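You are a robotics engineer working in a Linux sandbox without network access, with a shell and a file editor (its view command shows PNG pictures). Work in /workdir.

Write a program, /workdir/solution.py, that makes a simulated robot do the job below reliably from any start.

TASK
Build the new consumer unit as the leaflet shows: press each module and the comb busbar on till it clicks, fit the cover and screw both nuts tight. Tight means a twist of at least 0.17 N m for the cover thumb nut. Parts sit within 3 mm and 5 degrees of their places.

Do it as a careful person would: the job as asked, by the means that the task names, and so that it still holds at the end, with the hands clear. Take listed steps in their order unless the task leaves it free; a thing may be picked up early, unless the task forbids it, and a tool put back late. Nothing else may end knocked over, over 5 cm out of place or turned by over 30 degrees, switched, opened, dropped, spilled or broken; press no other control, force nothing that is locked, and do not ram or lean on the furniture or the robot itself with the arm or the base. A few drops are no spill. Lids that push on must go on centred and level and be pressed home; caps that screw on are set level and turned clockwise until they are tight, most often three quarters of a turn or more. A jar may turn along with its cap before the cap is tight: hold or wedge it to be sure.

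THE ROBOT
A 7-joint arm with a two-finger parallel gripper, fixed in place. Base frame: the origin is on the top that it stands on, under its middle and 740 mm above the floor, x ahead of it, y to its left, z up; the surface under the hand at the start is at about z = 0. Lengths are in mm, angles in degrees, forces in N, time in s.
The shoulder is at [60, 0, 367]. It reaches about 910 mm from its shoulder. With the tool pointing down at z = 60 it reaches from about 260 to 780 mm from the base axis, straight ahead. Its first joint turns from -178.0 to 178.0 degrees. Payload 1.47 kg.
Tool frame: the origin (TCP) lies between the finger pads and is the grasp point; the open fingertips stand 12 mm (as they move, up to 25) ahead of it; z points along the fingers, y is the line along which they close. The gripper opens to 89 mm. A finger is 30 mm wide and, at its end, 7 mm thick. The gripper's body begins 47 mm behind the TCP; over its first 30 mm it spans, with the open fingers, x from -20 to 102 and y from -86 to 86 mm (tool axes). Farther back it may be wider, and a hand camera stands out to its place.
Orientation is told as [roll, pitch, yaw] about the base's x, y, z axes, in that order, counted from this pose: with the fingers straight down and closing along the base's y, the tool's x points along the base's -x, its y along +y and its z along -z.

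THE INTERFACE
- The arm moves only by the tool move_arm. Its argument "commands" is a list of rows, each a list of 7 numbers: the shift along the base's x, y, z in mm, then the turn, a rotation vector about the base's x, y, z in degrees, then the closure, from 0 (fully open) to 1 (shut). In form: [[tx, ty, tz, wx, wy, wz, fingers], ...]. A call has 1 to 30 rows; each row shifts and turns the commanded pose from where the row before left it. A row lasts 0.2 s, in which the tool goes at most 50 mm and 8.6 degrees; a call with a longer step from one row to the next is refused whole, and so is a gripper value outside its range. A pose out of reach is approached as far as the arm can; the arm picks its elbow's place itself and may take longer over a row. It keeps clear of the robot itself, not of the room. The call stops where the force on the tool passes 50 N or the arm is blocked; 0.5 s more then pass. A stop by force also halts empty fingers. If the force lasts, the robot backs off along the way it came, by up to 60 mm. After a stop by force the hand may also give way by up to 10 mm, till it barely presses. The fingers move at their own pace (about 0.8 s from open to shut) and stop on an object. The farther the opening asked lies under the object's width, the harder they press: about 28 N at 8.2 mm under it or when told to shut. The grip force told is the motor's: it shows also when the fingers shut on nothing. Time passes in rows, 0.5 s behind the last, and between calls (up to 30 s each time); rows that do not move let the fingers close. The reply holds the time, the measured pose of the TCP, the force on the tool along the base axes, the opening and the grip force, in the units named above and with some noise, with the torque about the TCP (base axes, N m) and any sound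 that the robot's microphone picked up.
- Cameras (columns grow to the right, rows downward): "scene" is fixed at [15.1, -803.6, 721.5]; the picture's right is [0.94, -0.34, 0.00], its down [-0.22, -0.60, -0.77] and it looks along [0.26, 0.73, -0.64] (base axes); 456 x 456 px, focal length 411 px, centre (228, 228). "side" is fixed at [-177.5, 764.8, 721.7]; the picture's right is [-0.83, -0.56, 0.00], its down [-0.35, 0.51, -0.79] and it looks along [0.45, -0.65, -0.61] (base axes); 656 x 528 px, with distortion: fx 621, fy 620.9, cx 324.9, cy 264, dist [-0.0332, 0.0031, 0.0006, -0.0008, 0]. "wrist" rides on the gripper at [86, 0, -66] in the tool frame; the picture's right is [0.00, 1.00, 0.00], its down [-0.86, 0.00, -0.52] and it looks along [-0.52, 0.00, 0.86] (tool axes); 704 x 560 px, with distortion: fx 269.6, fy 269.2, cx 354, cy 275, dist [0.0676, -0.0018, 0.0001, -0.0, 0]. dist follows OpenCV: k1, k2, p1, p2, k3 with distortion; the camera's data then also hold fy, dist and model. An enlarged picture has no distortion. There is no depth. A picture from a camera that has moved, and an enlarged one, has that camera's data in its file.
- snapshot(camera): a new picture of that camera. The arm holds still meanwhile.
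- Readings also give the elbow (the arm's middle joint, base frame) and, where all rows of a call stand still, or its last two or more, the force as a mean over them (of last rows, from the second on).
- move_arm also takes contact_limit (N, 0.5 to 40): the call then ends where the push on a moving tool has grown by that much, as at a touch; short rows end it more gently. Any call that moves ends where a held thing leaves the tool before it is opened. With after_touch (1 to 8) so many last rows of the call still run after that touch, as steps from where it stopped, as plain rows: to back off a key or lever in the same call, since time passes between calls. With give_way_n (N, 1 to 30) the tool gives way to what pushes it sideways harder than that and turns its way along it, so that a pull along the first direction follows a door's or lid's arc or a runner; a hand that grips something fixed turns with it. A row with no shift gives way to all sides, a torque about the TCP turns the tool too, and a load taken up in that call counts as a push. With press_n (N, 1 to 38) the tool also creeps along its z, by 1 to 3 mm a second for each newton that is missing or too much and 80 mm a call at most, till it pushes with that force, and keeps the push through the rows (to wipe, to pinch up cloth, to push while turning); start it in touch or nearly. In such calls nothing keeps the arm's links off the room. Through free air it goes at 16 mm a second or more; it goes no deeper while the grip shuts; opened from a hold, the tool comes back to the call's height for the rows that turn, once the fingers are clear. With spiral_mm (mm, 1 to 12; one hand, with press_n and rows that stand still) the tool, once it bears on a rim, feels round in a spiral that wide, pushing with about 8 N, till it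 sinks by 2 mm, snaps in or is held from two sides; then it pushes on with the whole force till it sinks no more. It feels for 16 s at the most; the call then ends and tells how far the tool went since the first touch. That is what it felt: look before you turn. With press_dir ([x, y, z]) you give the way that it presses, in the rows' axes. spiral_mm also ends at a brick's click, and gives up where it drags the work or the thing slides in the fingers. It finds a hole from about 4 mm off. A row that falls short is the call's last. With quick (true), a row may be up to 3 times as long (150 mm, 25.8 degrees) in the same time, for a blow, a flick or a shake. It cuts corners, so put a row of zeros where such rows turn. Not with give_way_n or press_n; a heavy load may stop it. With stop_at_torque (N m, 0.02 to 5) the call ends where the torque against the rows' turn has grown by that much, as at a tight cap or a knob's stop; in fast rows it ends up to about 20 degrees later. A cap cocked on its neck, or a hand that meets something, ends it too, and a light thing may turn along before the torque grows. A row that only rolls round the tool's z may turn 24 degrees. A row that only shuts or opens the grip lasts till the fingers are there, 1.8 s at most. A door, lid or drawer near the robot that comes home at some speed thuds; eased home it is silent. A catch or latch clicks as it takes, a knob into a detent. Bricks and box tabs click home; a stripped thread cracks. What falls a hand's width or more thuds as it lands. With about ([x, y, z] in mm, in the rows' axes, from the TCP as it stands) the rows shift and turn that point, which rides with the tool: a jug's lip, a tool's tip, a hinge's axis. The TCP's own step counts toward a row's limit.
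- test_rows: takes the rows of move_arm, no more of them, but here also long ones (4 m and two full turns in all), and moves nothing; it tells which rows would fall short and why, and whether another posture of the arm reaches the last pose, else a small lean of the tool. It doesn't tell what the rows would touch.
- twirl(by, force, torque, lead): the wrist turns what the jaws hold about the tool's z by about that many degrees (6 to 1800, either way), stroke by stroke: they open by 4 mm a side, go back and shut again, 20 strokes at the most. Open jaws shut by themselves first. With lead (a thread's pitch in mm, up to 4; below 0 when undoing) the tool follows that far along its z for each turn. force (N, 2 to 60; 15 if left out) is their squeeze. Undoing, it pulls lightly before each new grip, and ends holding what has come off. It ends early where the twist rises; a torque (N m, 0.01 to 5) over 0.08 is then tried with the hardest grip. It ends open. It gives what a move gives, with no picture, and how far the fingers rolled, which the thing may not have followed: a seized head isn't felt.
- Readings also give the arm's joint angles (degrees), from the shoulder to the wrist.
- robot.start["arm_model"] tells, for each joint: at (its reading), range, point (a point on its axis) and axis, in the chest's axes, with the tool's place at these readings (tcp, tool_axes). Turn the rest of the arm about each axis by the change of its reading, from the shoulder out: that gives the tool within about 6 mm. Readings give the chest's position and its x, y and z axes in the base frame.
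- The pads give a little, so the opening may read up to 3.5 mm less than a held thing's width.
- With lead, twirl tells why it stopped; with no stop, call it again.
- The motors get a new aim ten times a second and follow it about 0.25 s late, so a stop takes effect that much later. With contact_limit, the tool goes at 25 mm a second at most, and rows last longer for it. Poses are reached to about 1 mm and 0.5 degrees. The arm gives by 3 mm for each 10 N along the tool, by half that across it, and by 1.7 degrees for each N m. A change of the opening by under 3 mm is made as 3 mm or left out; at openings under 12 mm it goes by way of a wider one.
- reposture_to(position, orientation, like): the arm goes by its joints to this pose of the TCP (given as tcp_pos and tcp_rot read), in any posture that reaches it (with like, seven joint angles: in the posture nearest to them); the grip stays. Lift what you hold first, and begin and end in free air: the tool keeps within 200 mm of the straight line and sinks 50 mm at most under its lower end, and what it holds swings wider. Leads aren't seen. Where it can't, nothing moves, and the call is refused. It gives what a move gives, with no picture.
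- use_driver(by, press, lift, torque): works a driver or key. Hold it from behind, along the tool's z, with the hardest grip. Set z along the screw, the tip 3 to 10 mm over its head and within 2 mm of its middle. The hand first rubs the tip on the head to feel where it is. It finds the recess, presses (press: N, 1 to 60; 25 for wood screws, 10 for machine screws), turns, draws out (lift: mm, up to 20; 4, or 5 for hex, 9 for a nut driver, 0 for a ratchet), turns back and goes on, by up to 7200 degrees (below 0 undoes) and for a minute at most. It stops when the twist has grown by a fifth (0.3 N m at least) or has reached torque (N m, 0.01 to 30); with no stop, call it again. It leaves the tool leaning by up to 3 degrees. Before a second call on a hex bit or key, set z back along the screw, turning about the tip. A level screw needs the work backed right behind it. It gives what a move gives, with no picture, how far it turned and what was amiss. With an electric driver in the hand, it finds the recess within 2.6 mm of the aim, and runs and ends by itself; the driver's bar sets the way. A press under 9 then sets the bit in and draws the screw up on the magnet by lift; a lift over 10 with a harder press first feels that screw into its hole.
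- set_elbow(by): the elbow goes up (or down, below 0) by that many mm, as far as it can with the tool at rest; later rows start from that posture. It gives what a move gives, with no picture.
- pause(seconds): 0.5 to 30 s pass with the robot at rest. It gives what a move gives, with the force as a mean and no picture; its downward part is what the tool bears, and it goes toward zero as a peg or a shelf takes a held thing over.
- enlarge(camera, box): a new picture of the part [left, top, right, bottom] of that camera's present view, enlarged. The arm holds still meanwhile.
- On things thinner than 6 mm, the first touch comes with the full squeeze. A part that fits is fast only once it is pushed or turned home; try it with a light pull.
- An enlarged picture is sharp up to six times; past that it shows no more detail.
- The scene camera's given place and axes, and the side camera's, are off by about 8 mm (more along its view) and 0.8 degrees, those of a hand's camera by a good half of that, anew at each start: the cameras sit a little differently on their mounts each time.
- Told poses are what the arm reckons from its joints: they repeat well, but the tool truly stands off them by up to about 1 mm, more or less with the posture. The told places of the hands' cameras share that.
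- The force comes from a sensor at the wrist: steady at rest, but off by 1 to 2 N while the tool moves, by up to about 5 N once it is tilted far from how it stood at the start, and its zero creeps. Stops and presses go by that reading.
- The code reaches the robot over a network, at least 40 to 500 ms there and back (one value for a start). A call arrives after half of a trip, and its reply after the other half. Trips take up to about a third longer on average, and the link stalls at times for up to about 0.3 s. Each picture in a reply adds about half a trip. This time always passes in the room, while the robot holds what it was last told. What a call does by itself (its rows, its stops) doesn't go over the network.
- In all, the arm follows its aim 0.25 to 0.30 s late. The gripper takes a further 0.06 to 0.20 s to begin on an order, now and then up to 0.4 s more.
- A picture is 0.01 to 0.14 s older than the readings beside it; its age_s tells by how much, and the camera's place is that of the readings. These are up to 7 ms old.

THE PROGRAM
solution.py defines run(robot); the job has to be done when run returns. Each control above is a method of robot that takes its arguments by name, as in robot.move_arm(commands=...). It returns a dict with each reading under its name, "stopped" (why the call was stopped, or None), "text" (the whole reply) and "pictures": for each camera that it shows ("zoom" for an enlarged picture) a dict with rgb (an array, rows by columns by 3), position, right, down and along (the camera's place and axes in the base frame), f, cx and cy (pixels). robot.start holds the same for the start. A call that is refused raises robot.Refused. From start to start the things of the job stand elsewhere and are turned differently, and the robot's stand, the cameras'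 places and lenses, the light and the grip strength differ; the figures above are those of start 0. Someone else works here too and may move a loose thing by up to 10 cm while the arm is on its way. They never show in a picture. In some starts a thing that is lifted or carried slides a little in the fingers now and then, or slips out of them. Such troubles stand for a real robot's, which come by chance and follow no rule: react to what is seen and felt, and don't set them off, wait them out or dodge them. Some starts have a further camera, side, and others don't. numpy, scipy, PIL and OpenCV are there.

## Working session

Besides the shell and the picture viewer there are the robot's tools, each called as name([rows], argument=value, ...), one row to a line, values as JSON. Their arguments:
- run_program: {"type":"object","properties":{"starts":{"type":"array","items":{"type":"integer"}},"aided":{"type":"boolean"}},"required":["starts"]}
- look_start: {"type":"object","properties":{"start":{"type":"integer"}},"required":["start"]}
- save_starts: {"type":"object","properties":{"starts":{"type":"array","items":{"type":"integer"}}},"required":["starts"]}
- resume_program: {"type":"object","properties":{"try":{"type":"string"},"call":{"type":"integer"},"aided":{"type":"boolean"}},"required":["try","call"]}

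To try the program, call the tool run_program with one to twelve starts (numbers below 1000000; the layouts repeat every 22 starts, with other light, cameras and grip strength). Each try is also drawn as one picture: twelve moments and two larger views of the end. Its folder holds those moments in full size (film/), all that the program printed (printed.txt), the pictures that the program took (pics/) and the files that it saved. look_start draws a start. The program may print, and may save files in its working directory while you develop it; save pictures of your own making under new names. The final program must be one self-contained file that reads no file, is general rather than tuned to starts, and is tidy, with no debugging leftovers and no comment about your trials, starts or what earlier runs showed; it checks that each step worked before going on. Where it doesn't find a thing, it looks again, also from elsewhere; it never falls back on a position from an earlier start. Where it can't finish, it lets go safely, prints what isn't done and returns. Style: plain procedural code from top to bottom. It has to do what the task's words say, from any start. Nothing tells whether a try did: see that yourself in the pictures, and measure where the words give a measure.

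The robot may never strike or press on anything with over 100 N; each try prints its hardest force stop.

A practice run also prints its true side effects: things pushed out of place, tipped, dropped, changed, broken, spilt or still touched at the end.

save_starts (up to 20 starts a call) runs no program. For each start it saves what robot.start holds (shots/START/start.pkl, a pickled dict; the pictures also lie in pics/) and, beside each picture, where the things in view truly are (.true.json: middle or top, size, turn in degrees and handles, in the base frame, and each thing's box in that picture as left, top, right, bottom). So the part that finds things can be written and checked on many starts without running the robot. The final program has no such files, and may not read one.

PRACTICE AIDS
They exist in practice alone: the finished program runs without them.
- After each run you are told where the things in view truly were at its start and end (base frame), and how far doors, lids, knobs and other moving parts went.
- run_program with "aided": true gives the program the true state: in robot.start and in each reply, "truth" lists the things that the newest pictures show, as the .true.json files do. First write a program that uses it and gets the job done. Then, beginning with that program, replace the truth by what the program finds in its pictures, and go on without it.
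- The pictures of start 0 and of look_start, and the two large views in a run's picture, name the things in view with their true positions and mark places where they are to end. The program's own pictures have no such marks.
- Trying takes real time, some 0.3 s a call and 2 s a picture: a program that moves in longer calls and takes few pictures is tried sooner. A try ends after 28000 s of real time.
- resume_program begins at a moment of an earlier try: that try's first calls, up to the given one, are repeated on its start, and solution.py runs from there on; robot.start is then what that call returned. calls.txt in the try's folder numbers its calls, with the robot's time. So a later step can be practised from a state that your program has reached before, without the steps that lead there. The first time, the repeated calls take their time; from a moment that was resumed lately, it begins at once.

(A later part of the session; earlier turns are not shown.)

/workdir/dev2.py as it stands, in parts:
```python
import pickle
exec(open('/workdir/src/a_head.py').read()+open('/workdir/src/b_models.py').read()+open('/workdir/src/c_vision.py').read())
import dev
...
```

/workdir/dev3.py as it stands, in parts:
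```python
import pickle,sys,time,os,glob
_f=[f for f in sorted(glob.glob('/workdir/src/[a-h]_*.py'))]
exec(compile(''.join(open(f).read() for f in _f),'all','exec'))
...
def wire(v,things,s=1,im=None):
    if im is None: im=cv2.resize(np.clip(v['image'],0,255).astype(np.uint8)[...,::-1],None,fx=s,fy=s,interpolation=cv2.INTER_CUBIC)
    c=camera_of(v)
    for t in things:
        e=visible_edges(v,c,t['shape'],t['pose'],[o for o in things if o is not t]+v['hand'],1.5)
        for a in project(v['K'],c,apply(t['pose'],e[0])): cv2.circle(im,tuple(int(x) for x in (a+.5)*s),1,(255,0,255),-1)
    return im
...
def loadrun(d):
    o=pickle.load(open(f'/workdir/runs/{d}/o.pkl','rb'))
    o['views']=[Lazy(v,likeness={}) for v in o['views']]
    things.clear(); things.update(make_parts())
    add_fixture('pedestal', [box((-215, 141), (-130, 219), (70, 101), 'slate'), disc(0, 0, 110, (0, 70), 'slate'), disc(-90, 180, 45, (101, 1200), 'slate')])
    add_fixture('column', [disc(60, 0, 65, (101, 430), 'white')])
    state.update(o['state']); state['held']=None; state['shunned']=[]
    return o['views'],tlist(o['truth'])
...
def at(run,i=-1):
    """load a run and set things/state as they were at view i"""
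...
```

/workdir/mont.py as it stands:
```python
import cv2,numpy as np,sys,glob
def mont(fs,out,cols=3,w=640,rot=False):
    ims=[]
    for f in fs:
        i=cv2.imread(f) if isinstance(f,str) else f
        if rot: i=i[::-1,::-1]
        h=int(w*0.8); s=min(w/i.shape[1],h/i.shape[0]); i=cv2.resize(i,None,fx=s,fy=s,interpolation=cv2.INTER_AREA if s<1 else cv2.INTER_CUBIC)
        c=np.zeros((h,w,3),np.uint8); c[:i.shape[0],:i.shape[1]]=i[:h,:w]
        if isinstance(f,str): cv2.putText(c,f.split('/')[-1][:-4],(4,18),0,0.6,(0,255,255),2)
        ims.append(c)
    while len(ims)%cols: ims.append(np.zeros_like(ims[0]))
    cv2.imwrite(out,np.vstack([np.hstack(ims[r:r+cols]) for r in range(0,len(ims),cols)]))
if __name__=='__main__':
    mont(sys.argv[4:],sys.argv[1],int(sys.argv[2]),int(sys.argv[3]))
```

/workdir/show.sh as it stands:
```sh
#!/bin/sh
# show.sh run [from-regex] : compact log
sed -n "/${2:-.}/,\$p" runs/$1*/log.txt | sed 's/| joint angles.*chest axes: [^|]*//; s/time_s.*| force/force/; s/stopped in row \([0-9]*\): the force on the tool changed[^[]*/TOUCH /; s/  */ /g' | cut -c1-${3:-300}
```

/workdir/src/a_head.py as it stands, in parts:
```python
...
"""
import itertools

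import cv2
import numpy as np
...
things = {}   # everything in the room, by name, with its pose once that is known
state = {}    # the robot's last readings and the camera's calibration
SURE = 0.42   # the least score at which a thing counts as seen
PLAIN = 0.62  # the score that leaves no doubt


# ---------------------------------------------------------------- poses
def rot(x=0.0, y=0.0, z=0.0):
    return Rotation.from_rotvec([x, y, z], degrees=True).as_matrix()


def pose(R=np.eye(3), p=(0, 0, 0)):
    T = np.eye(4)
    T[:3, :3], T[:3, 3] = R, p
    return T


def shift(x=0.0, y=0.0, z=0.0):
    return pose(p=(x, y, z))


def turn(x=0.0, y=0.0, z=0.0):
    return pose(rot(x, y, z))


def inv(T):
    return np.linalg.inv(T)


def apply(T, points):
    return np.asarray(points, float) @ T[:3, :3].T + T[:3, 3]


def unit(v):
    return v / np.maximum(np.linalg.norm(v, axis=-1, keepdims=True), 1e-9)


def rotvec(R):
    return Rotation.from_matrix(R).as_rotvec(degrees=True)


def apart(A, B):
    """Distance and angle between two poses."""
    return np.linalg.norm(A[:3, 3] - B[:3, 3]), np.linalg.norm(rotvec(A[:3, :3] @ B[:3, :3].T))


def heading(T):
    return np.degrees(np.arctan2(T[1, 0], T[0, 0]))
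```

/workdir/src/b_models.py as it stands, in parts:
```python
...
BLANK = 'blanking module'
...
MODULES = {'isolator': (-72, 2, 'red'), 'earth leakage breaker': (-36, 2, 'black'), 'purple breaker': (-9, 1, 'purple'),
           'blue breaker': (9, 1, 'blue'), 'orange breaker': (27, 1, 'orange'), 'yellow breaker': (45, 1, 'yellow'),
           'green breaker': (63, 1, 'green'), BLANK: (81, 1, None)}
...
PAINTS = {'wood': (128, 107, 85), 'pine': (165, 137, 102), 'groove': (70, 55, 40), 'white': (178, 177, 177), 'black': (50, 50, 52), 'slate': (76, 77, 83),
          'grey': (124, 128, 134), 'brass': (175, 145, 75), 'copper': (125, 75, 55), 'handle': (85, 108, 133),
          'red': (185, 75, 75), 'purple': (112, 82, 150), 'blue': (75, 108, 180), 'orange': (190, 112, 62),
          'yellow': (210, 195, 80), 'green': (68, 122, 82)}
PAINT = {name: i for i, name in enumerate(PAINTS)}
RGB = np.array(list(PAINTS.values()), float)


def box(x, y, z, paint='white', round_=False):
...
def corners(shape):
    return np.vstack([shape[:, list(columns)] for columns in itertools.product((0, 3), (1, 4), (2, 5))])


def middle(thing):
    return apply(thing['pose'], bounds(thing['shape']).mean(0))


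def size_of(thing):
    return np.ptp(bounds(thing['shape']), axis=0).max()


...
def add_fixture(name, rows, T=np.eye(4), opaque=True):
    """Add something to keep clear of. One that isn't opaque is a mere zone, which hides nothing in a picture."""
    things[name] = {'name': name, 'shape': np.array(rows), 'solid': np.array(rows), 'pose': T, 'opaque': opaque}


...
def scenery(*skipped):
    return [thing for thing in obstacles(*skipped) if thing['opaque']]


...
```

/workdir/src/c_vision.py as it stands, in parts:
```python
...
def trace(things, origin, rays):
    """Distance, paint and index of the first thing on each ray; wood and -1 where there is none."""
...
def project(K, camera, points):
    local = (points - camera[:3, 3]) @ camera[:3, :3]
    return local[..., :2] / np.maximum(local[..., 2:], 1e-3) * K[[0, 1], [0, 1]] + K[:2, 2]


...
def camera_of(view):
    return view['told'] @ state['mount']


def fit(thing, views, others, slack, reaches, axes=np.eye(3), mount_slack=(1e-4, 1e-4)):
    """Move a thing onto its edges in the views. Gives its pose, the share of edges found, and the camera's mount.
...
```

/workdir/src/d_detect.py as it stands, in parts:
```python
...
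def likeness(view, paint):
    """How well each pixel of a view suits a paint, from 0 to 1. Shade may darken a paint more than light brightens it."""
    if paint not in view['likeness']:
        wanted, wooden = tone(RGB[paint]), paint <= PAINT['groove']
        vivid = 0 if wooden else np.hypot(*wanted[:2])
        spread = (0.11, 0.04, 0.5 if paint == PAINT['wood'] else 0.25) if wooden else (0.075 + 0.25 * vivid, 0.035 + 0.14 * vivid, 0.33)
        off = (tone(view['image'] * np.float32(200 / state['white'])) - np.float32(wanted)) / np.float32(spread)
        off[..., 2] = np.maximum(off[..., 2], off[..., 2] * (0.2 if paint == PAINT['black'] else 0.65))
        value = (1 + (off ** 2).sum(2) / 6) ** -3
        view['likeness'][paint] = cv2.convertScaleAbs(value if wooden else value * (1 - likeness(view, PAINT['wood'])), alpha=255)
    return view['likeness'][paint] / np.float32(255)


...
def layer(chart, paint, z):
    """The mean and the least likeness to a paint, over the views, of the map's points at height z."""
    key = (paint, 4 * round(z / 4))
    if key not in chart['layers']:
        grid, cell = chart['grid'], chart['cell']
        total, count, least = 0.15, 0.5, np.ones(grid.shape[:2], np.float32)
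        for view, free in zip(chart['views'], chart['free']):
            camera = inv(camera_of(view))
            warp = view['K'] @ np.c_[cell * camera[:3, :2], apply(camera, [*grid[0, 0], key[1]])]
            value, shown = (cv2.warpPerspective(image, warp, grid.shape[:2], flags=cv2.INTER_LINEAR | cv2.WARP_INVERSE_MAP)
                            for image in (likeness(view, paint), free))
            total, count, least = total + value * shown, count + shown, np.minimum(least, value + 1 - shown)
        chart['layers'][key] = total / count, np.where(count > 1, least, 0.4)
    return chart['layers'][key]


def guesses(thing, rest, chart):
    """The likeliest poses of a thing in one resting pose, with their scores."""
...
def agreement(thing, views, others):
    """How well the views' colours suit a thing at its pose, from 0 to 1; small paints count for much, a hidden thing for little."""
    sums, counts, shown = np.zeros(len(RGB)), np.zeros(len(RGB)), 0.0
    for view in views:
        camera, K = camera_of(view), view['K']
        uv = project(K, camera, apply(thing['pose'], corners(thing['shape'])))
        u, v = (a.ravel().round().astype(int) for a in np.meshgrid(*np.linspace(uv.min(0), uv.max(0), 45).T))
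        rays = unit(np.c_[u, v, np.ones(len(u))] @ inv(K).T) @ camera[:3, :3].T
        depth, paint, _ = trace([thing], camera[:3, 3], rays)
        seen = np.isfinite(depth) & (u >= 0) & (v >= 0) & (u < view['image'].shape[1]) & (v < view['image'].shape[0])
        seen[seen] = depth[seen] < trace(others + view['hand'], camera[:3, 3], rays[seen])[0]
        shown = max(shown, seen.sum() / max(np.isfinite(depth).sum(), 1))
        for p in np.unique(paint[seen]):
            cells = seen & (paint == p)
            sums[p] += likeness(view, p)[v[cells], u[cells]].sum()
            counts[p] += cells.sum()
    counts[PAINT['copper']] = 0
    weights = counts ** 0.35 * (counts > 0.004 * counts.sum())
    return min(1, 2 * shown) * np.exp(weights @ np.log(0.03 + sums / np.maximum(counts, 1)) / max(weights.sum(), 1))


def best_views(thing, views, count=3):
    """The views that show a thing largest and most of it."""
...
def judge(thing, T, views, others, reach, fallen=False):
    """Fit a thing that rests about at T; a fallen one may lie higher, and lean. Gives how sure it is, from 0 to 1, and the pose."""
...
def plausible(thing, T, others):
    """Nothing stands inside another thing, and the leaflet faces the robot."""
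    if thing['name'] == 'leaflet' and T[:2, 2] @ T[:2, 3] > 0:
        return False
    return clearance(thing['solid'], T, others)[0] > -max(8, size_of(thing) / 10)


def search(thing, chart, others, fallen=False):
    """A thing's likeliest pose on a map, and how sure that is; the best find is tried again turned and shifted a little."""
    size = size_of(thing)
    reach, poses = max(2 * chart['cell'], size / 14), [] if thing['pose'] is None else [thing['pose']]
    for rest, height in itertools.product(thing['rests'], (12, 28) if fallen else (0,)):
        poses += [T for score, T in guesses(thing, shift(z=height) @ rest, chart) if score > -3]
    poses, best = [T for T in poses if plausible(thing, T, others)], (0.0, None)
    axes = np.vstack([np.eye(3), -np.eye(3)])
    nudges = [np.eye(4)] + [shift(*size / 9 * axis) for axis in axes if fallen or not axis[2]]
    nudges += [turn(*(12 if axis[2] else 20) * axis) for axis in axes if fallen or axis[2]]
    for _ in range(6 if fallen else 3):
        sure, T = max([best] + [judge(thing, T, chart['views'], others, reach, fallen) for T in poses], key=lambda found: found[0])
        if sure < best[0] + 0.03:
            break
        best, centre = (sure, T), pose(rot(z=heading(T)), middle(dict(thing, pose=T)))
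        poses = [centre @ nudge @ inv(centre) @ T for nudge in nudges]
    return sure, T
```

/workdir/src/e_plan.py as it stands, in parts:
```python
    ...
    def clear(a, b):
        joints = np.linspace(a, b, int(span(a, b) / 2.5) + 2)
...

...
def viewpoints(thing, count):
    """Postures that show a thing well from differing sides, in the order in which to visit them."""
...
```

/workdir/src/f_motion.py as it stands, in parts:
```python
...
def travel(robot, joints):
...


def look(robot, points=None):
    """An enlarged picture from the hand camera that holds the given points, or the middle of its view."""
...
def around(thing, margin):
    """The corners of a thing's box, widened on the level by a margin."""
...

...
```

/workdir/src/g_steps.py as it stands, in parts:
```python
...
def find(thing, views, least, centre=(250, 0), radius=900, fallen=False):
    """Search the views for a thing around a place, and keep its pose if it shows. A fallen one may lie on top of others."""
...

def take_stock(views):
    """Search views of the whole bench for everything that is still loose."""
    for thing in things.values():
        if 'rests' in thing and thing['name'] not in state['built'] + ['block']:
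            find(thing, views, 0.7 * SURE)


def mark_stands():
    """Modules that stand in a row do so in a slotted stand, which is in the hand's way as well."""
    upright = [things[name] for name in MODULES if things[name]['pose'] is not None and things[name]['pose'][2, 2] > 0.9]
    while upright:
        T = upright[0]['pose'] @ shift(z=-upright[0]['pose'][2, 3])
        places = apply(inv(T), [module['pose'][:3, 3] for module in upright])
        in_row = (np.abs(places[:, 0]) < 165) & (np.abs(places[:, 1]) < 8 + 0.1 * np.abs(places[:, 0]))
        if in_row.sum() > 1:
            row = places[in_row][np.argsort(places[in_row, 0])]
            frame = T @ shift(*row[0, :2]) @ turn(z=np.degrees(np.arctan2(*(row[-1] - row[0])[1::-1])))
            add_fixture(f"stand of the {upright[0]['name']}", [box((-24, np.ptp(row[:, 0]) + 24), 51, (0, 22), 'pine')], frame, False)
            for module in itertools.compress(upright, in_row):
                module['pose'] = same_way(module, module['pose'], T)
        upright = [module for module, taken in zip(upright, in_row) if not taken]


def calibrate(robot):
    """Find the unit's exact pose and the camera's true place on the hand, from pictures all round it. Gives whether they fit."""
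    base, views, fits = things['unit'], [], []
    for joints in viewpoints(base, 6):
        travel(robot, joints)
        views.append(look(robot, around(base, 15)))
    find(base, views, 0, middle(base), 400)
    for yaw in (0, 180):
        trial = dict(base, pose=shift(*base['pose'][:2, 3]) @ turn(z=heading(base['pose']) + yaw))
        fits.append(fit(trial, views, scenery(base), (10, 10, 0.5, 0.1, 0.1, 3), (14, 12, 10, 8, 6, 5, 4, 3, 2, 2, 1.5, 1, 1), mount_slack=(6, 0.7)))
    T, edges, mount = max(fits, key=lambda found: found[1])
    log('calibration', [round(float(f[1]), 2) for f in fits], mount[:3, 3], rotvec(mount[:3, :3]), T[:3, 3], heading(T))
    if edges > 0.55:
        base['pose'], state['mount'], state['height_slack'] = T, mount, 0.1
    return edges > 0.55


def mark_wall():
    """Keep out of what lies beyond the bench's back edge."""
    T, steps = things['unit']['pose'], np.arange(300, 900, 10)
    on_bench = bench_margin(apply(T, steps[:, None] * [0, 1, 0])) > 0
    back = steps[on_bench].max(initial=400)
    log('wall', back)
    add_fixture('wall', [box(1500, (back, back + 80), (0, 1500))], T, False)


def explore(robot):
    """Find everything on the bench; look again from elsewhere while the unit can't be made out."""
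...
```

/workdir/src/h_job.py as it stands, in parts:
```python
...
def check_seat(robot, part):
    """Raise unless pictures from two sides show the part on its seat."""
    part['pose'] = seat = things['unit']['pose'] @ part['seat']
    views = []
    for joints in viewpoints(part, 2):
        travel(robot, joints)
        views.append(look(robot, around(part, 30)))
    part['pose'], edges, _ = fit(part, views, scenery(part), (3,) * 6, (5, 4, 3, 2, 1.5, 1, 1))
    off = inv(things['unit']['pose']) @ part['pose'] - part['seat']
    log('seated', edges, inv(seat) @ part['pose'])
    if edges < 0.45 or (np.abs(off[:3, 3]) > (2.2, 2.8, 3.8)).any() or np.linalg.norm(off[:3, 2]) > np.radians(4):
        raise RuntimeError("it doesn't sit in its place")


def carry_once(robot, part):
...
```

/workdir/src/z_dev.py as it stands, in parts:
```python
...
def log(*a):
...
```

```bash
cd /workdir; cat > sig.py <<'E'
from dev3 import *
import re
COL=['red','black','purple','blue','orange','yellow','green']
def sig(thing,views,others):
    own=PAINT[MODULES[thing['name']][2]]; S=np.zeros(len(COL)); n=0
    for view in views:
        camera, K = camera_of(view), view['K']
        uv = project(K, camera, apply(thing['pose'], corners(thing['shape'])))
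        u, v = (a.ravel().round().astype(int) for a in np.meshgrid(*np.linspace(uv.min(0), uv.max(0), 45).T))
        rays = unit(np.c_[u, v, np.ones(len(u))] @ inv(K).T) @ camera[:3, :3].T
        depth, paint, _ = trace([thing], camera[:3, 3], rays)
        seen = np.isfinite(depth) & (u >= 0) & (v >= 0) & (u < view['image'].shape[1]) & (v < view['image'].shape[0])
        seen[seen] = depth[seen] < trace(others + view['hand'], camera[:3, 3], rays[seen])[0]
        c=seen&(paint==own); n+=c.sum()
        S+=[likeness(view,PAINT[q])[v[c],u[c]].sum() for q in COL]
    return S/max(n,1),n
R=[]
for d in sorted(glob.glob('runs/02[023]*/o.pkl')+glob.glob('runs/019*/o.pkl')):
    d=d.split('/')[1]; V,t=at(d,14); state['height_slack']=.1
    for n in MODULES:
        if n==BLANK or things[n]['pose'] is None: continue
        p=things[n]; s,c=sig(p,best_views(p,V[:8]),scenery(p)); R.append((d,'far',n,p['pose'][2,2]>.5,s,c))
    for v in V[:14]: v.pop('image',0); v['likeness'].clear()
    for i,v in enumerate(V):
        n=v['tag']
        if n in MODULES and n!=BLANK and V[i-2]['tag']!=n and V[i-1]['tag']==n and V[i+1]['tag']==n:
            for m in things: things[m]['pose']=V[i+1]['poses'].get(m)
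            p=things[n]
            if p['pose'] is None: continue
            s,c=sig(p,V[i-1:i+1],scenery(p)); R.append((d,'near',n,p['pose'][2,2]>.5,s,c))
            for w in V[i-1:i+1]: w.pop('image',0); w['likeness'].clear()
pickle.dump(R,open('sig.pkl','wb'))
for kind in ('far','near'):
  for up in (True,False):
    for k,n in enumerate(list(MODULES)[:7]):
        r=[x for x in R if x[1]==kind and x[2]==n and x[3]==up]
        if not r: continue
        S=np.array([x[4] for x in r]); own=S[:,k]; riv=np.delete(S,[k,1] if k!=1 else [k],1).max(1)
        print(kind,up,n[:6],len(r),'own',np.percentile(own,[0,10,50]).round(2),'rival',np.percentile(riv,[50,90,100]).round(2),'min ratio %.1f'%(own/riv.clip(.001)).min(),r[own.argmin()][0])
E
timeout 570 python3 sig.py
```

```text
far True isolat 16 own [0.36 0.4  0.49] rival [0.11 0.12 0.12] min ratio 3.1 020_start100
far True earth  3 own [0.54 0.54 0.57] rival [0.07 0.07 0.07] min ratio 7.9 020_start119
far True purple 28 own [0.4  0.5  0.55] rival [0.07 0.09 0.09] min ratio 5.9 019_start111
far True blue b 28 own [0.44 0.5  0.59] rival [0.03 0.03 0.03] min ratio 14.7 020_start121
far True orange 27 own [0.48 0.52 0.58] rival [0.11 0.12 0.12] min ratio 4.5 023_start131
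far True yellow 28 own [0.28 0.36 0.49] rival [0.15 0.18 0.19] min ratio 2.3 020_start100
far True green  28 own [0.36 0.41 0.46] rival [0.04 0.04 0.04] min ratio 9.8 022_start106
far False isolat 12 own [0.02 0.27 0.39] rival [0.13 0.16 0.16] min ratio 0.3 023_start127
far False earth  25 own [0.02 0.16 0.26] rival [0.05 0.06 0.16] min ratio 0.1 023_start127
far False orange 1 own [0.05 0.05 0.05] rival [0.04 0.04 0.04] min ratio 1.2 023_start107
near True isolat 16 own [0.46 0.53 0.58] rival [0.08 0.09 0.1 ] min ratio 6.2 020_start100
near True earth  4 own [0.42 0.45 0.54] rival [0.07 0.08 0.08] min ratio 5.0 023_start127
near True purple 26 own [0.45 0.48 0.58] rival [0.05 0.06 0.06] min ratio 7.8 020_start119
near True blue b 26 own [0.52 0.57 0.66] rival [0.02 0.02 0.03] min ratio 19.7 022_start102
near True orange 24 own [0.48 0.57 0.71] rival [0.11 0.12 0.14] min ratio 4.6 020_start119
near True yellow 25 own [0.27 0.32 0.58] rival [0.15 0.18 0.19] min ratio 2.9 022_start102
near True green  25 own [0.24 0.34 0.45] rival [0.03 0.03 0.03] min ratio 7.4 020_start100
near False isolat 12 own [0.02 0.25 0.3 ] rival [0.09 0.11 0.12] min ratio 0.5 023_start127
near False earth  23 own [0.18 0.2  0.32] rival [0.05 0.06 0.07] min ratio 3.9 022_start107
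near False orange 1 own [0.04 0.04 0.04] rival [0.02 0.02 0.02] min ratio 1.7 023_start107
```

```bash
cd /workdir; ./show.sh 023_start127 . 150 | grep -E "find|plan|TROUBLE|fallen|hover|=====|calib" | head -60
```

```text
[17 v7 24s] find unit [ 261.3 -100.6 50.7] yaw -90 up [-0. 0. 1.] 0.53
[17 v7 24s] find leaflet [ 546.7 -191.7 136.3] yaw -90 up [-0. 0.9 0.5] 0.84
[17 v7 24s] find cover [492.4 248.6 44.9] yaw -33 up [0. 0. 1.] 0.76
[29 v13 50s] find unit [ 259.5 -102.2 53.7] yaw -90 up [ 0. -0. 1.] 0.54
[29 v13 50s] calibration [0.78, 0.61] [-1.3 -0.5 2.6] [-0. -0.1 -0.5] [ 259.9 -100.3 0.2] -89.50
[29 v13 50s] find leaflet [ 545.3 -189.2 132.7] yaw -90 up [-0. 0.9 0.5] 0.84
[29 v13 50s] find cover [489.9 248.5 41.1] yaw -32 up [-0. 0. 1.] 0.74
[29 v13 50s] find isolator [ 453.7 -553.4 17.9] yaw 29 up [1. 0. 0.] 0.57
[29 v13 50s] find earth le [ 44.8 336.2 17.7] yaw -109 up [-1. -0. 0.] 0.45
[29 v13 50s] find purple b [ 101.7 -318.7 45. ] yaw -75 up [-0. -0. 1.] 0.66
[29 v13 50s] find blue bre [233.5 100.3 45. ] yaw -84 up [-0. 0. 1.] 0.59
[29 v13 50s] find orange b [ 143.9 -467.5 37.6] yaw -75 up [-0. 0. 1.] 0.58
[29 v13 50s] find yellow b [219.5 252.2 45.1] yaw -84 up [0. 0. 1.] 0.60
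[29 v13 50s] find green br [ 113.9 -362.3 45. ] yaw -75 up [0. 0. 1.] 0.65
[29 v13 50s] find blanking [229.4 144.7 40.9] yaw 96 up [-0. -0. 1.] 0.48
[29 v13 50s] find busbar [ 389.4 -340.4 7.6] yaw -102 up [-0. 0.5 0.9] 0.75
[29 v13 50s] find left nut [ 317.5 -632.2 10.1] yaw 147 up [0. 0. 1.] 0.73
[29 v13 50s] find right nu [ 250.2 -515.8 10.1] yaw 57 up [-0. 0. 1.] 0.55
[29 v13 50s] find block [ 320.3 -349.8 7.9] yaw -90 up [ 0. -0. 1.] 0.67
[29 v13 50s] ===== isolator
[34 v15 86s] find isolator [ 451.4 -554.3 17.9] yaw 15 up [1. 0. 0.] 0.65
[34 v15 86s] plan False 45.00 65.00 [18.3 0. 64.9] [-1. 0. -0.] [ 371.4 -458. 17.8]
[37 v16 94s] hover isolator [ 450.9 -554.1 17.8] yaw 72 up [1. 0. 0.] 0.52 [0.6 0.3]
[60 v19 133s] find isolator [ 390.6 -490.2 17.7] yaw -10 up [ 1. 0. -0.] 0.61
[64 v21 145s] find isolator [ 390.4 -490.4 17.8] yaw 5 up [-1. 0. 0.] 0.56
[64 v21 145s] fallen isolator [ 390.6 -490.3 17.4] yaw -1 up [ 1. 0. -0.] 0.58
[64 v21 145s] plan False 45.00 65.00 [-13.1 -0. 68.7] [ 1. 0. -0.3] [ 0. -549.9 0. ]
[67 v22 159s] hover isolator [ 390.3 -490. 17.7] yaw -38 up [-1. 0. 0.] 0.40 [0.4 0.2]
[90 v25 200s] find isolator [ -0.2 -550.5 37.3] yaw 0 up [-0. -0. 1.] 0.32
[94 v27 209s] find isolator [ -0.2 -550.6 37.3] yaw 0 up [-0. -0. 1.] 0.34
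[94 v27 209s] fallen isolator [ -93.5 -731.8 47.6] yaw -161 up [-0. -0.6 -0.8] 0.38
[111 v35 239s] find leaflet [ 544.1 -189.2 132.6] yaw -90 up [-0. 0.9 0.5] 0.85
[111 v35 239s] find cover [489.8 248.4 41.4] yaw -32 up [0. 0. 1.] 0.73
[111 v35 239s] find isolator [-119.8 233.2 42.9] yaw 4 up [-0. 1. -0.] 0.23
[111 v35 239s] find earth le [ 0.7 -550.3 37. ] yaw -180 up [0. 0. 1.] 0.69
[111 v35 239s] find purple b [ 101.7 -318.5 45. ] yaw -75 up [-0. -0. 1.] 0.65
[111 v35 239s] find blue bre [233.4 100.5 44.9] yaw -84 up [-0. 0. 1.] 0.60
[111 v35 239s] find orange b [ 141.9 -466.7 45.2] yaw -75 up [-0. -0. 1.] 0.62
[111 v35 239s] find yellow b [219.3 253.4 45. ] yaw -85 up [0. 0. 1.] 0.60
[111 v35 239s] find green br [ 113.1 -362.6 45.1] yaw -75 up [0. 0. 1.] 0.66
[111 v35 239s] find blanking [229.3 144.5 40.9] yaw -85 up [-0. -0. 1.] 0.49
[111 v35 239s] find busbar [ 388.7 -340.3 7.6] yaw -102 up [-0. 0.5 0.9] 0.74
[111 v35 239s] find left nut [ 316.7 -632.5 10.2] yaw -135 up [0. 0. 1.] 0.72
[111 v35 239s] find right nu [ 249.7 -516.3 10.2] yaw -52 up [0. 0. 1.] 0.54
[127 v43 285s] find leaflet [ 544.6 -188.1 132.9] yaw -90 up [0. 0.9 0.5] 0.77
[127 v43 285s] find cover [489.4 249.1 41.5] yaw -32 up [0. 0. 1.] 0.76
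[127 v43 285s] find isolator [ 44.1 336.5 17.8] yaw 8 up [ 1. 0. -0.] 0.56
[127 v43 285s] find earth le [ 0.9 -550.4 37. ] yaw -180 up [0. 0. 1.] 0.73
[127 v43 285s] find purple b [ 102.5 -318.9 45. ] yaw -75 up [-0. 0. 1.] 0.73
[127 v43 285s] find blue bre [232.9 101. 44.9] yaw -85 up [-0. 0. 1.] 0.65
[127 v43 285s] find orange b [ 143.1 -466.5 45.1] yaw -74 up [-0. 0. 1.] 0.63
[127 v43 285s] find yellow b [218.5 254.3 45. ] yaw -85 up [-0. 0. 1.] 0.66
[127 v43 285s] find green br [ 114.5 -362.5 45. ] yaw -75 up [0. 0. 1.] 0.66
[127 v43 285s] find blanking [228.9 145.5 40.9] yaw -84 up [0. 0. 1.] 0.61
[127 v43 285s] find busbar [ 389.8 -339.4 7.6] yaw -102 up [0. 0.5 0.9] 0.76
[127 v43 285s] find left nut [ 318. -631.6 10.1] yaw -45 up [ 0. -0. 1.] 0.60
[127 v43 285s] find right nu [ 250.7 -515.6 10.1] yaw -64 up [0. 0. 1.] 0.71
[134 v45 328s] find isolator [ 44.1 337.8 17.8] yaw 15 up [1. 0. 0.] 0.88
[134 v45 328s] plan False 45.90 65.90 [ 17.3 -46.9 22.9] [-1. 0.3 0. ] [131.6 377.9 17.8]
[137 v46 335s] hover isolator [ 44.3 338.1 17.8] yaw -156 up [ 1. -0. -0.] 0.55 [0.3 0.3]
```

```bash
cd /workdir; cat > t3.py <<'E'
from dev3 import *
V,t=at('023_start122',13)
base=things['unit']; views=V[8:14]
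state['mount']=np.eye(4); state['height_slack']=10
find(base,views,0,middle(base),400)
trial = dict(base, pose=shift(*base['pose'][:2, 3]) @ turn(z=heading(base['pose'])))
for k in range(4):
    T,e,m=fit(trial, views, scenery(base), (10, 10, 0.5, 0.1, 0.1, 3), (14, 12, 10, 8, 6, 5, 4, 3, 2, 2, 1.5, 1, 1), mount_slack=(6, 0.7))
    print(round(e,2),m[:3,3],rotvec(m[:3,:3]),T[:3,3],heading(T),T[2,:3])
    if k==0: state['mount']=m; mont([wire(v,[dict(base,pose=T)]) for v in views],'v/a.png',3,600)
    state['mount']=m; trial['pose']=shift(*T[:2,3])@turn(z=heading(T))
V,t=at('023_start122',55)
for n in state['built'][1:]: print(n,(inv(things['unit']['pose'])@things[n]['pose'])[:3,3])
E
python3 t3.py; grep -h calibration runs/02[023]*/log.txt runs/019*/log.txt | sed 's/  */ /g' | cut -d' ' -f4-
```

```text
find unit [312.6 202.5  42. ] yaw -90 up [-0. -0.  1.] 0.5
0.68 [ 5.9   4.54 -2.38] [-0.41 -0.57  0.44] [310.89 200.1   -2.25] -90.74197779443011 [-0. -0.  1.]
0.76 [ 4.82  6.73 -4.51] [-0.37 -0.3   0.02] [310.34 200.17   0.25] -90.24124627910042 [-0. -0.  1.]
0.76 [ 4.64  6.76 -4.53] [-0.37 -0.27 -0.04] [310.35 200.18   0.26] -90.18084555517903 [-0. -0.  1.]
0.76 [ 4.62  6.76 -4.53] [-0.37 -0.26 -0.04] [310.35 200.18   0.26] -90.17249613293573 [-0. -0.  1.]
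isolator [-72.12  -1.24  27.94]
earth leakage breaker [-34.88   0.3   29.67]
purple breaker [-7.81  0.75 30.29]
calibration [0.76, 0.58] [-1.1 1.3 -0.8] [-0. 0.3 -0.2] [310.3 200.4 -0.1] -90.09
calibration [0.77, 0.6] [ 2.1 3. -2.2] [-0.1 0.4 0.3] [309.8 299.3 0.3] -89.89
calibration [0.7, 0.42] [ 5.2 -2.5 -5.7] [0.4 0.1 0.5] [259.5 -49.9 0. ] -90.09
calibration [0.81, 0.65] [-2.2 5. -5.7] [ 0.2 0.3 -0.1] [ 309.9 -149.9 -0.1] -89.76
calibration [0.77, 0.6] [-2.9 5. 0.3] [-0.3 0.1 -0. ] [ 219.5 -219. 0.1] -135.08
calibration [0.78, 0.58] [ 2.4 -0.1 1.6] [-0.2 -0.2 -0.8] [309.2 0.8 -0.1] -89.91
calibration [0.73, 0.59] [ 1.2 5.9 -1.2] [0.1 0.3 0.4] [ 289.8 -148.5 -0.1] -134.80
calibration [0.77, 0.6] [ 1.2 -1.6 1.6] [ 0.4 -0.1 -0.2] [308.8 299.3 0.3] -89.93
calibration [0.77, 0.43] [ 4.4 -3.1 -6. ] [0.3 0.3 0.4] [260.1 -50. 0.3] -89.88
calibration [0.73, 0.59] [ 3.2 3.8 -2.7] [0. 0.1 0.1] [502.2 63.6 0.1] -135.10
calibration [0.8, 0.64] [-1.6 -4.4 1.4] [-0.1 0.1 -0.6] [ 310.1 -200. 0.1] -89.83
calibration [0.78, 0.61] [0.3 6.3 3.4] [ 0.4 0.1 -0.1] [309.8 0.9 0.3] -90.07
calibration [0.77, 0.61] [-2.9 5. 0.3] [-0.3 0.1 -0. ] [ 219.5 -219. 0.2] -135.09
calibration [0.77, 0.59] [ 1.3 -1.7 1.7] [ 0.4 -0.1 -0.1] [308.7 299.3 0.3] -89.97
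calibration [0.8, 0.65] [-1.6 -4.6 1.3] [-0.1 0.1 -0.6] [ 310.1 -200. 0.2] -89.87
calibration [0.77, 0.59] [ 1.3 -1.7 1.7] [ 0.4 -0.2 -0.1] [308.7 299.3 0.3] -90.01
calibration [0.68, 0.59] [ 6. 4.6 -2.4] [-0.4 -0.6 0.5] [310.9 200.1 -2.2] -90.78
calibration [0.76, 0.61] [-5.2 0.7 -3.6] [-0.1 0.1 0.3] [ 308.9 -149.4 0.1] -89.80
calibration [0.78, 0.61] [ 1.5 -0.8 -4.3] [-0.3 -0.1 0.1] [310.2 -49.3 -0.8] -90.58
calibration [0.78, 0.61] [-1.3 -0.5 2.6] [-0. -0.1 -0.5] [ 259.9 -100.3 0.2] -89.50
calibration [0.79, 0.63] [-3.5 -0.2 -1.9] [ 0.1 0.3 -0.3] [ 310.4 -100.7 -0.3] -89.96
calibration [0.79, 0.63] [-3.8 -0.4 -7.6] [ 0.6 -0.1 -0.2] [ 309.3 -149.5 0.8] -90.01
calibration [0.81, 0.64] [-1.8 2.5 3. ] [-0. 0.3 0.3] [ 310.2 -149.6 0.2] -89.87
calibration [0.75, 0.59] [-1.9 -0.7 -5.3] [ 0.2 0.2 -0.1] [310.2 -49.9 0.1] -89.65
calibration [0.79, 0.64] [ 2.5 5.7 -2.8] [0. 0.3 0.3] [309.6 100.4 0.3] -90.21
calibration [0.8, 0.61] [-1.7 3.3 4.5] [0. 0.2 0. ] [310.2 -49.6 0.1] -89.77
calibration [0.78, 0.61] [ 2. 2.7 -5.2] [0.1 0.1 0.2] [ 219. -218.9 -0.1] -134.91
calibration [0.81, 0.65] [ 1.5 -5.7 -1.7] [0.2 0.1 0.4] [ 309.8 -199.7 0. ] -89.76
```

View /workdir/v/a.png

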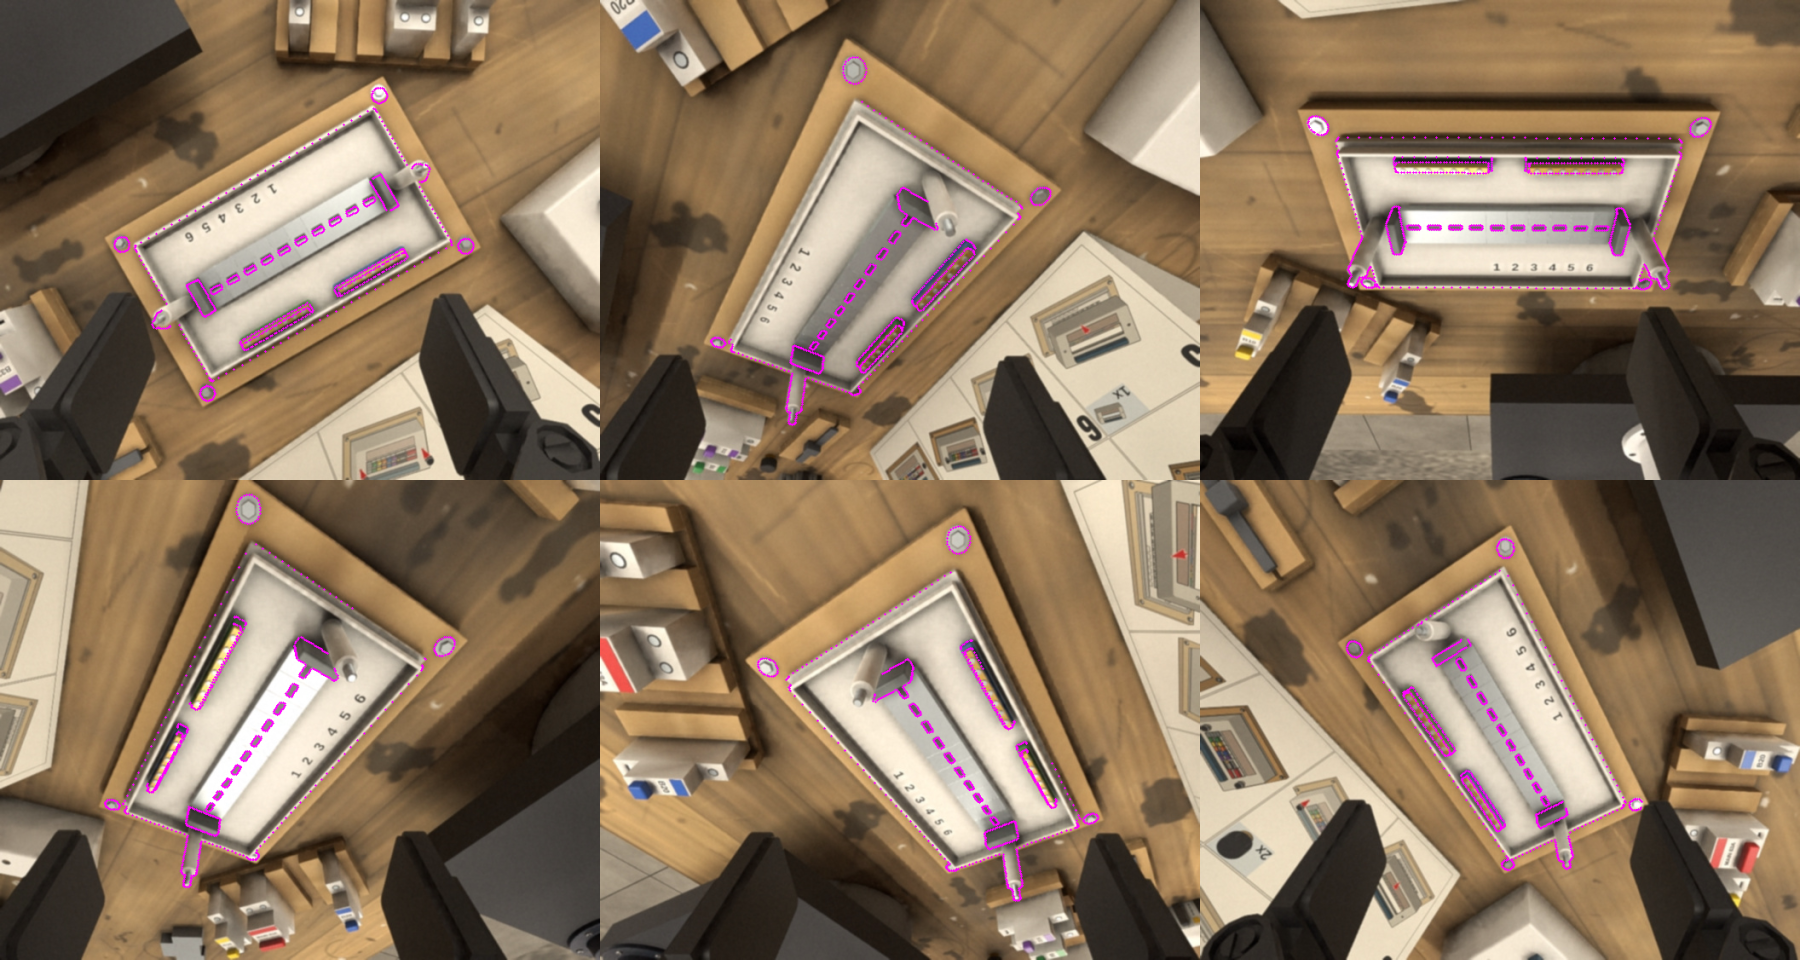

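```bash
cd /workdir; cat > sub.py <<'E'
def sub(f,a,b):
    f='/workdir/src/'+{'a':'a_head','b':'b_models','c':'c_vision','d':'d_detect','e':'e_plan','f':'f_motion','g':'g_steps','h':'h_job','z':'z_dev'}[f]+'.py'
    s=open(f).read(); assert s.count(a)==1,(f,a,s.count(a)); open(f,'w').write(s.replace(a,b))
E
python3 - <<'E'
from sub import sub
sub('d','''from 0 to 1. Shade may darken a paint more than light brightens it."""''','''from 0 to 255. Shade may darken a paint more than light brightens it."""''')
sub('d',"""cv2.convertScaleAbs(value if wooden else value * (1 - likeness(view, PAINT['wood'])), alpha=255)
    return view['likeness'][paint] / np.float32(255)""","""cv2.convertScaleAbs(value * (255 if wooden else 255 - likeness(view, PAINT['wood'])))
    return view['likeness'][paint]""")
sub('d',"for image in (likeness(view, paint), free))","for image in (likeness(view, paint) / np.float32(255), free))")
sub('d','''small paints count for much, a hidden thing for little."""
    sums, counts, shown = np.zeros(len(RGB)), np.zeros(len(RGB)), 0.0
''','''small paints count for much, a hidden thing for little.

    Modules differ in little but their toggles, so a toggle has to show its own colour, and more of it than of any other.
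    """
    sums, counts, shown, toggle = np.zeros((len(RGB), len(RGB))), np.zeros(len(RGB)), 0.0, TOGGLES.get(thing['name'])
''')
sub('d',"""            sums[p] += likeness(view, p)[v[cells], u[cells]].sum()
            counts[p] += cells.sum()
""","""            counts[p] += cells.sum()
            for q in ({*TOGGLES.values()} - {PAINT['black']} if p == toggle else set()) | {p}:
                sums[p, q] += likeness(view, q)[v[cells], u[cells]].sum() / 255
""")
sub('d',"""    weights = counts ** 0.35 * (counts > 0.004 * counts.sum())
    return min(1, 2 * shown) * np.exp(weights @ np.log(0.03 + sums / np.maximum(counts, 1)) / max(weights.sum(), 1))
""","""    weights, means = counts ** 0.35 * (counts > 0.004 * counts.sum()), sums / np.maximum(counts, 1)[:, None]
    identity = means[toggle, toggle] / max(0.15, means[toggle].max()) if toggle and weights[toggle] else 1
    return identity * min(1, 2 * shown) * np.exp(weights @ np.log(0.03 + means.diagonal()) / max(weights.sum(), 1))
""")
sub('b',"RGB = np.array(list(PAINTS.values()), float)\n","RGB = np.array(list(PAINTS.values()), float)\nTOGGLES = {name: PAINT[colour] for name, (_, _, colour) in MODULES.items() if colour}\n")
s=open('src/d_detect.py').read(); i=s.index('def search(')
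s=s[:i]+'''def polish(thing, found, views, others, reach, fallen):
    """Try a find again turned and shifted a little, for as long as that makes it surer."""
    axes = np.vstack([np.eye(3), -np.eye(3)])
    nudges = [np.eye(4)] + [shift(*size_of(thing) / 9 * axis) for axis in axes if fallen or not axis[2]]
    nudges += [turn(*(12 if axis[2] else 20) * axis) for axis in axes if fallen or axis[2]]
    for _ in range(5 if fallen else 3):
        sure, T = found
        centre = pose(rot(z=heading(T)), middle(dict(thing, pose=T)))
        trials = [judge(thing, centre @ nudge @ inv(centre) @ T, views, others, reach, fallen) for nudge in nudges]
        found = max([found] + trials, key=first)
        if found[0] < sure + 0.03:
            break
    return found


def search(thing, chart, others, fallen=False):
    """A thing's likeliest pose on a map, and how sure that is; while there is doubt, the runners-up are polished too."""
    reach, poses = max(2 * chart['cell'], size_of(thing) / 14), [] if thing['pose'] is None else [thing['pose']]
    for rest, height in itertools.product(thing['rests'], (12, 28) if fallen else (0,)):
        poses += [T for score, T in guesses(thing, shift(z=height) @ rest, chart) if score > -3]
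    finds = [judge(thing, T, chart['views'], others, reach, fallen) for T in poses if plausible(thing, T, others)]
    best = (0.0, None)
    for _ in range(4):
        if finds and best[0] < PLAIN:
            found = max(finds, key=first)
            finds = [other for other in finds if max(apart(other[1], found[1])) > 6]
            best = max(best, polish(thing, found, chart['views'], others, reach, fallen), key=first)
    return best


'''
open('src/d_detect.py','w').write(s)
sub('a',"import itertools\n","import itertools\nimport operator\n")
sub('a',"PLAIN = 0.62  # the score that leaves no doubt\n","PLAIN = 0.62  # the score that leaves no doubt\nfirst = operator.itemgetter(0)\n")
s=open('src/g_steps.py').read(); i=s.index('def calibrate('); j=s.index('def mark_wall(')
s=s[:i]+'''def calibrate(robot):
    """Find the unit's exact pose and the camera's true place on the hand, from pictures all round it. Gives whether they fit."""
    base, views = things['unit'], []
    for joints in viewpoints(base, 6):
        travel(robot, joints)
        views.append(look(robot, around(base, 15)))
    find(base, views, 0, middle(base), 400)
    for yaws in ((0, 180), (0, 180), (0,), (0,)):
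        trials = [dict(base, pose=shift(*base['pose'][:2, 3]) @ turn(z=heading(base['pose']) + yaw)) for yaw in yaws]
        reaches = (14, 12, 10, 8, 6, 5, 4, 3, 2, 2, 1.5, 1, 1)
        fits = [fit(trial, views, scenery(base), (10, 10, 0.5, 0.1, 0.1, 3), reaches, mount_slack=(6, 0.7)) for trial in trials]
        base['pose'], edges, state['mount'] = max(fits, key=lambda found: found[1])
        log('calibration', [round(float(f[1]), 2) for f in fits], state['mount'][:3, 3], rotvec(state['mount'][:3, :3]), base['pose'][:3, 3], heading(base['pose']))
    state.update({'height_slack': 0.1} if edges > 0.55 else {'mount': np.eye(4)})
    return edges > 0.55


'''+s[j:]
open('src/g_steps.py','w').write(s)
sub('g','''def take_stock(views):
    """Search views of the whole bench for everything that is still loose."""
    for thing in things.values():
        if 'rests' in thing and thing['name'] not in state['built'] + ['block']:
            find(thing, views, 0.7 * SURE)


''','')
sub('g',"""    upright = [things[name] for name in MODULES if things[name]['pose'] is not None and things[name]['pose'][2, 2] > 0.9]
""","""    loose = [things[name] for name in MODULES if name not in state['built']]
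    upright = [module for module in loose if module['pose'] is not None and module['pose'][2, 2] > 0.9]
""")
sub('g','''add_fixture(f"stand of the {upright[0]['name']}", [box''','''add_fixture(f'stand {len(things)}', [box''')
sub('g','''def calibrate(robot):''','''def take_stock(views):
    """Search views of the whole bench for everything that is still loose."""
    for thing in things.values():
        if 'rests' in thing and thing['name'] not in state['built'] + ['block']:
            find(thing, views, 0.7 * SURE)
    mark_stands()


def calibrate(robot):''')
sub('g',"    take_stock(views)\n    mark_stands()\n","    take_stock(views)\n")
sub('h',"""    part['pose'] = seat = things['unit']['pose'] @ part['seat']
    views = []""","""    part['pose'] = seat = things['unit']['pose'] @ part['seat']
    views = []""")
sub('h','''        raise RuntimeError("it doesn't sit in its place")
''','''        raise RuntimeError("it doesn't sit in its place")
    part['pose'] = seat
''')
E
grep -n "first" src/[a-h]*.py | cut -c1-160
```

```text
src/a_head.py:19:first = operator.itemgetter(0)
src/b_models.py:117:    """The poses in which a shape lies still on a level top, its middle over the origin; the steadiest first."""
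src/c_vision.py:5:    """Where rays first meet a shape: distance (inf for a miss) and row."""
src/c_vision.py:23:    """Distance, paint and index of the first thing on each ray; wood and -1 where there is none."""
src/d_detect.py:188:        found = max([found] + trials, key=first)
src/d_detect.py:203:            found = max(finds, key=first)
src/d_detect.py:205:            best = max(best, polish(thing, found, chart['views'], others, reach, fallen), key=first)
src/e_plan.py:126:        first = np.array([0, 0, -1.0] if axis < 2 else [1.0, 0, 0])
src/e_plan.py:127:        base = frame @ pose(np.c_[np.cross(across, first), across, first], ends.mean(0))
src/e_plan.py:153:    A part is seated with a grip on its first zone, in which the tool leans by the given angle at most.
src/e_plan.py:235:    for first in range(0, len(order), 300):
src/e_plan.py:236:        batch = order[first:first + 300]
```

```bash
cd /workdir; python3 - <<'E'
from sub import sub
sub('a',"import operator\n","")
sub('a',"first = operator.itemgetter(0)\n","")
sub('d',"def polish(","def surest(finds):\n    return max(finds, key=lambda found: found[0])\n\n\ndef polish(")
sub('d',"max([found] + trials, key=first)","surest([found] + trials)")
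sub('d',"max(finds, key=first)","surest(finds)")
sub('d',"max(best, polish(thing, found, chart['views'], others, reach, fallen), key=first)","surest([best, polish(thing, found, chart['views'], others, reach, fallen)])")
E
cat > stock.py <<'E'
# stock.py pattern... : redo explore() offline on recorded runs and compare with the truth
from dev3 import *
import dev3,json
S={}
def lg(*a):
    if a[0]=='find': S[a[1]['name']]=a[3]
    if a[0]=='calibration': S['cal']='%s z%.1f y%.2f'%(a[1],a[4][2],a[5])
dev3.log=lg
for d in sorted(sum([glob.glob(f'runs/{p}*/o.pkl') for p in sys.argv[1:]],[])):
    d=d.split('/')[1]; V,t=loadrun(d); t0=time.time()
    n=next(i for i,v in enumerate(V) if v['poses']['unit'] is not None); m=n+6
    state.update(mount=np.eye(4),height_slack=10,bench=np.array([[0,0,-1e3]]),built=['unit'])
    it=iter(V[n:m]); dev3.viewpoints=lambda *a:range(6); dev3.travel=lambda *a:0; dev3.look=lambda *a:next(it); dev3.lift=lambda *a:0; dev3.survey=lambda *a:V[:n]
    explore(None); out=''
    for name,th in things.items():
        if 'rests' not in th or name in('unit','leaflet'): continue
        c=[x for a,x in t if a in name and (name!='block' or a=='block')]
        if th['pose'] is None: out+=' %s:NONE(%.2f)'%(name[:4],S[name]); continue
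        e=min([np.linalg.norm(middle(th)-x['centre']) for x in c] or [-1])
        out+=' %s%.0f'%(name[:2],100*S.get(name,0))+('!%d'%e if e>6 else '')
    print(d[4:],S['cal'],out,'%.0fs'%(time.time()-t0),flush=True)
    for v in V: v.clear()
E
(timeout 3000 python3 stock.py 023 022_start1{02,06,10,18} > st1.txt 2>&1 &) ; timeout 570 python3 stock.py 019 020_start1{00,01,17,19,20} > st2.txt 2>&1; cat st1.txt st2.txt
```

```text
start102 [0.76] z0.3 y-89.88  co74 is69 ea72 pu62 bl63 or68 ye56 gr62 bl61 bl0 bu72 le73 ri63 78s
start106 [0.73] z0.1 y-135.14  co67 is50!9 ea63 pu59!9 bl58 or58 ye53 gr57 bl54 bl55!31 bu72 le65 ri68 94s
start110 [0.78] z0.3 y-90.08  co74 is71 ea68 pu60 bl53 or66 ye59 gr57 bl76 bl68 bu68 le76 ri64 87s
start118 [0.76] z0.2 y-135.07  co74 is64 ea66 pu65 bl54 or70 ye61 gr62 bl55 bl68 bu70 le70 ri63 76s
start107 [0.8] z0.2 y-89.82  co77 is63 ea65 pu69 bl61 or65 ye58 gr65 bl86 bl72 bu75 le65 ri44 76s
start121 [0.76] z0.3 y-90.02  co76 is61 ea51 pu58 bl58 or66 ye55 gr62 bl61 bl68 bu68 le60 ri59 90s
start111 [0.8] z0.2 y-89.87  co75 is63 ea66 pu64 bl58 or63 ye53 gr65 bl46 bl74 bu76 le68 ri71 78s
start112 [0.75] z0.1 y-89.59  co74 is55 ea71 pu60 bl62 or67 ye56 gr59 bl73 bl72 bu77 le70 ri69 87s
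start113 [0.78] z0.3 y-90.25  co73 is68 ea67 pu58 bl58 or63 ye61 gr61 bl60 bl66 bu72 le62 ri56 91s
start114 [0.79] z0.1 y-89.75  co72 is59 ea67 pu61 bl57 or65 ye54 gr60 bl56!8 bl74 bu75 le75 ri75 93s
start115 [0.77] z-0.1 y-134.89  co79 is75 ea77 pu65 bl60 or73 ye53 gr63 bl81 bl70 bu74 le75 ri71 77s
start116 [0.81] z-0.0 y-89.76  co71 is57 ea63 pu61 bl63 or61 ye52 gr66 bl63 bl68 bu67 le63 ri61 82s
```

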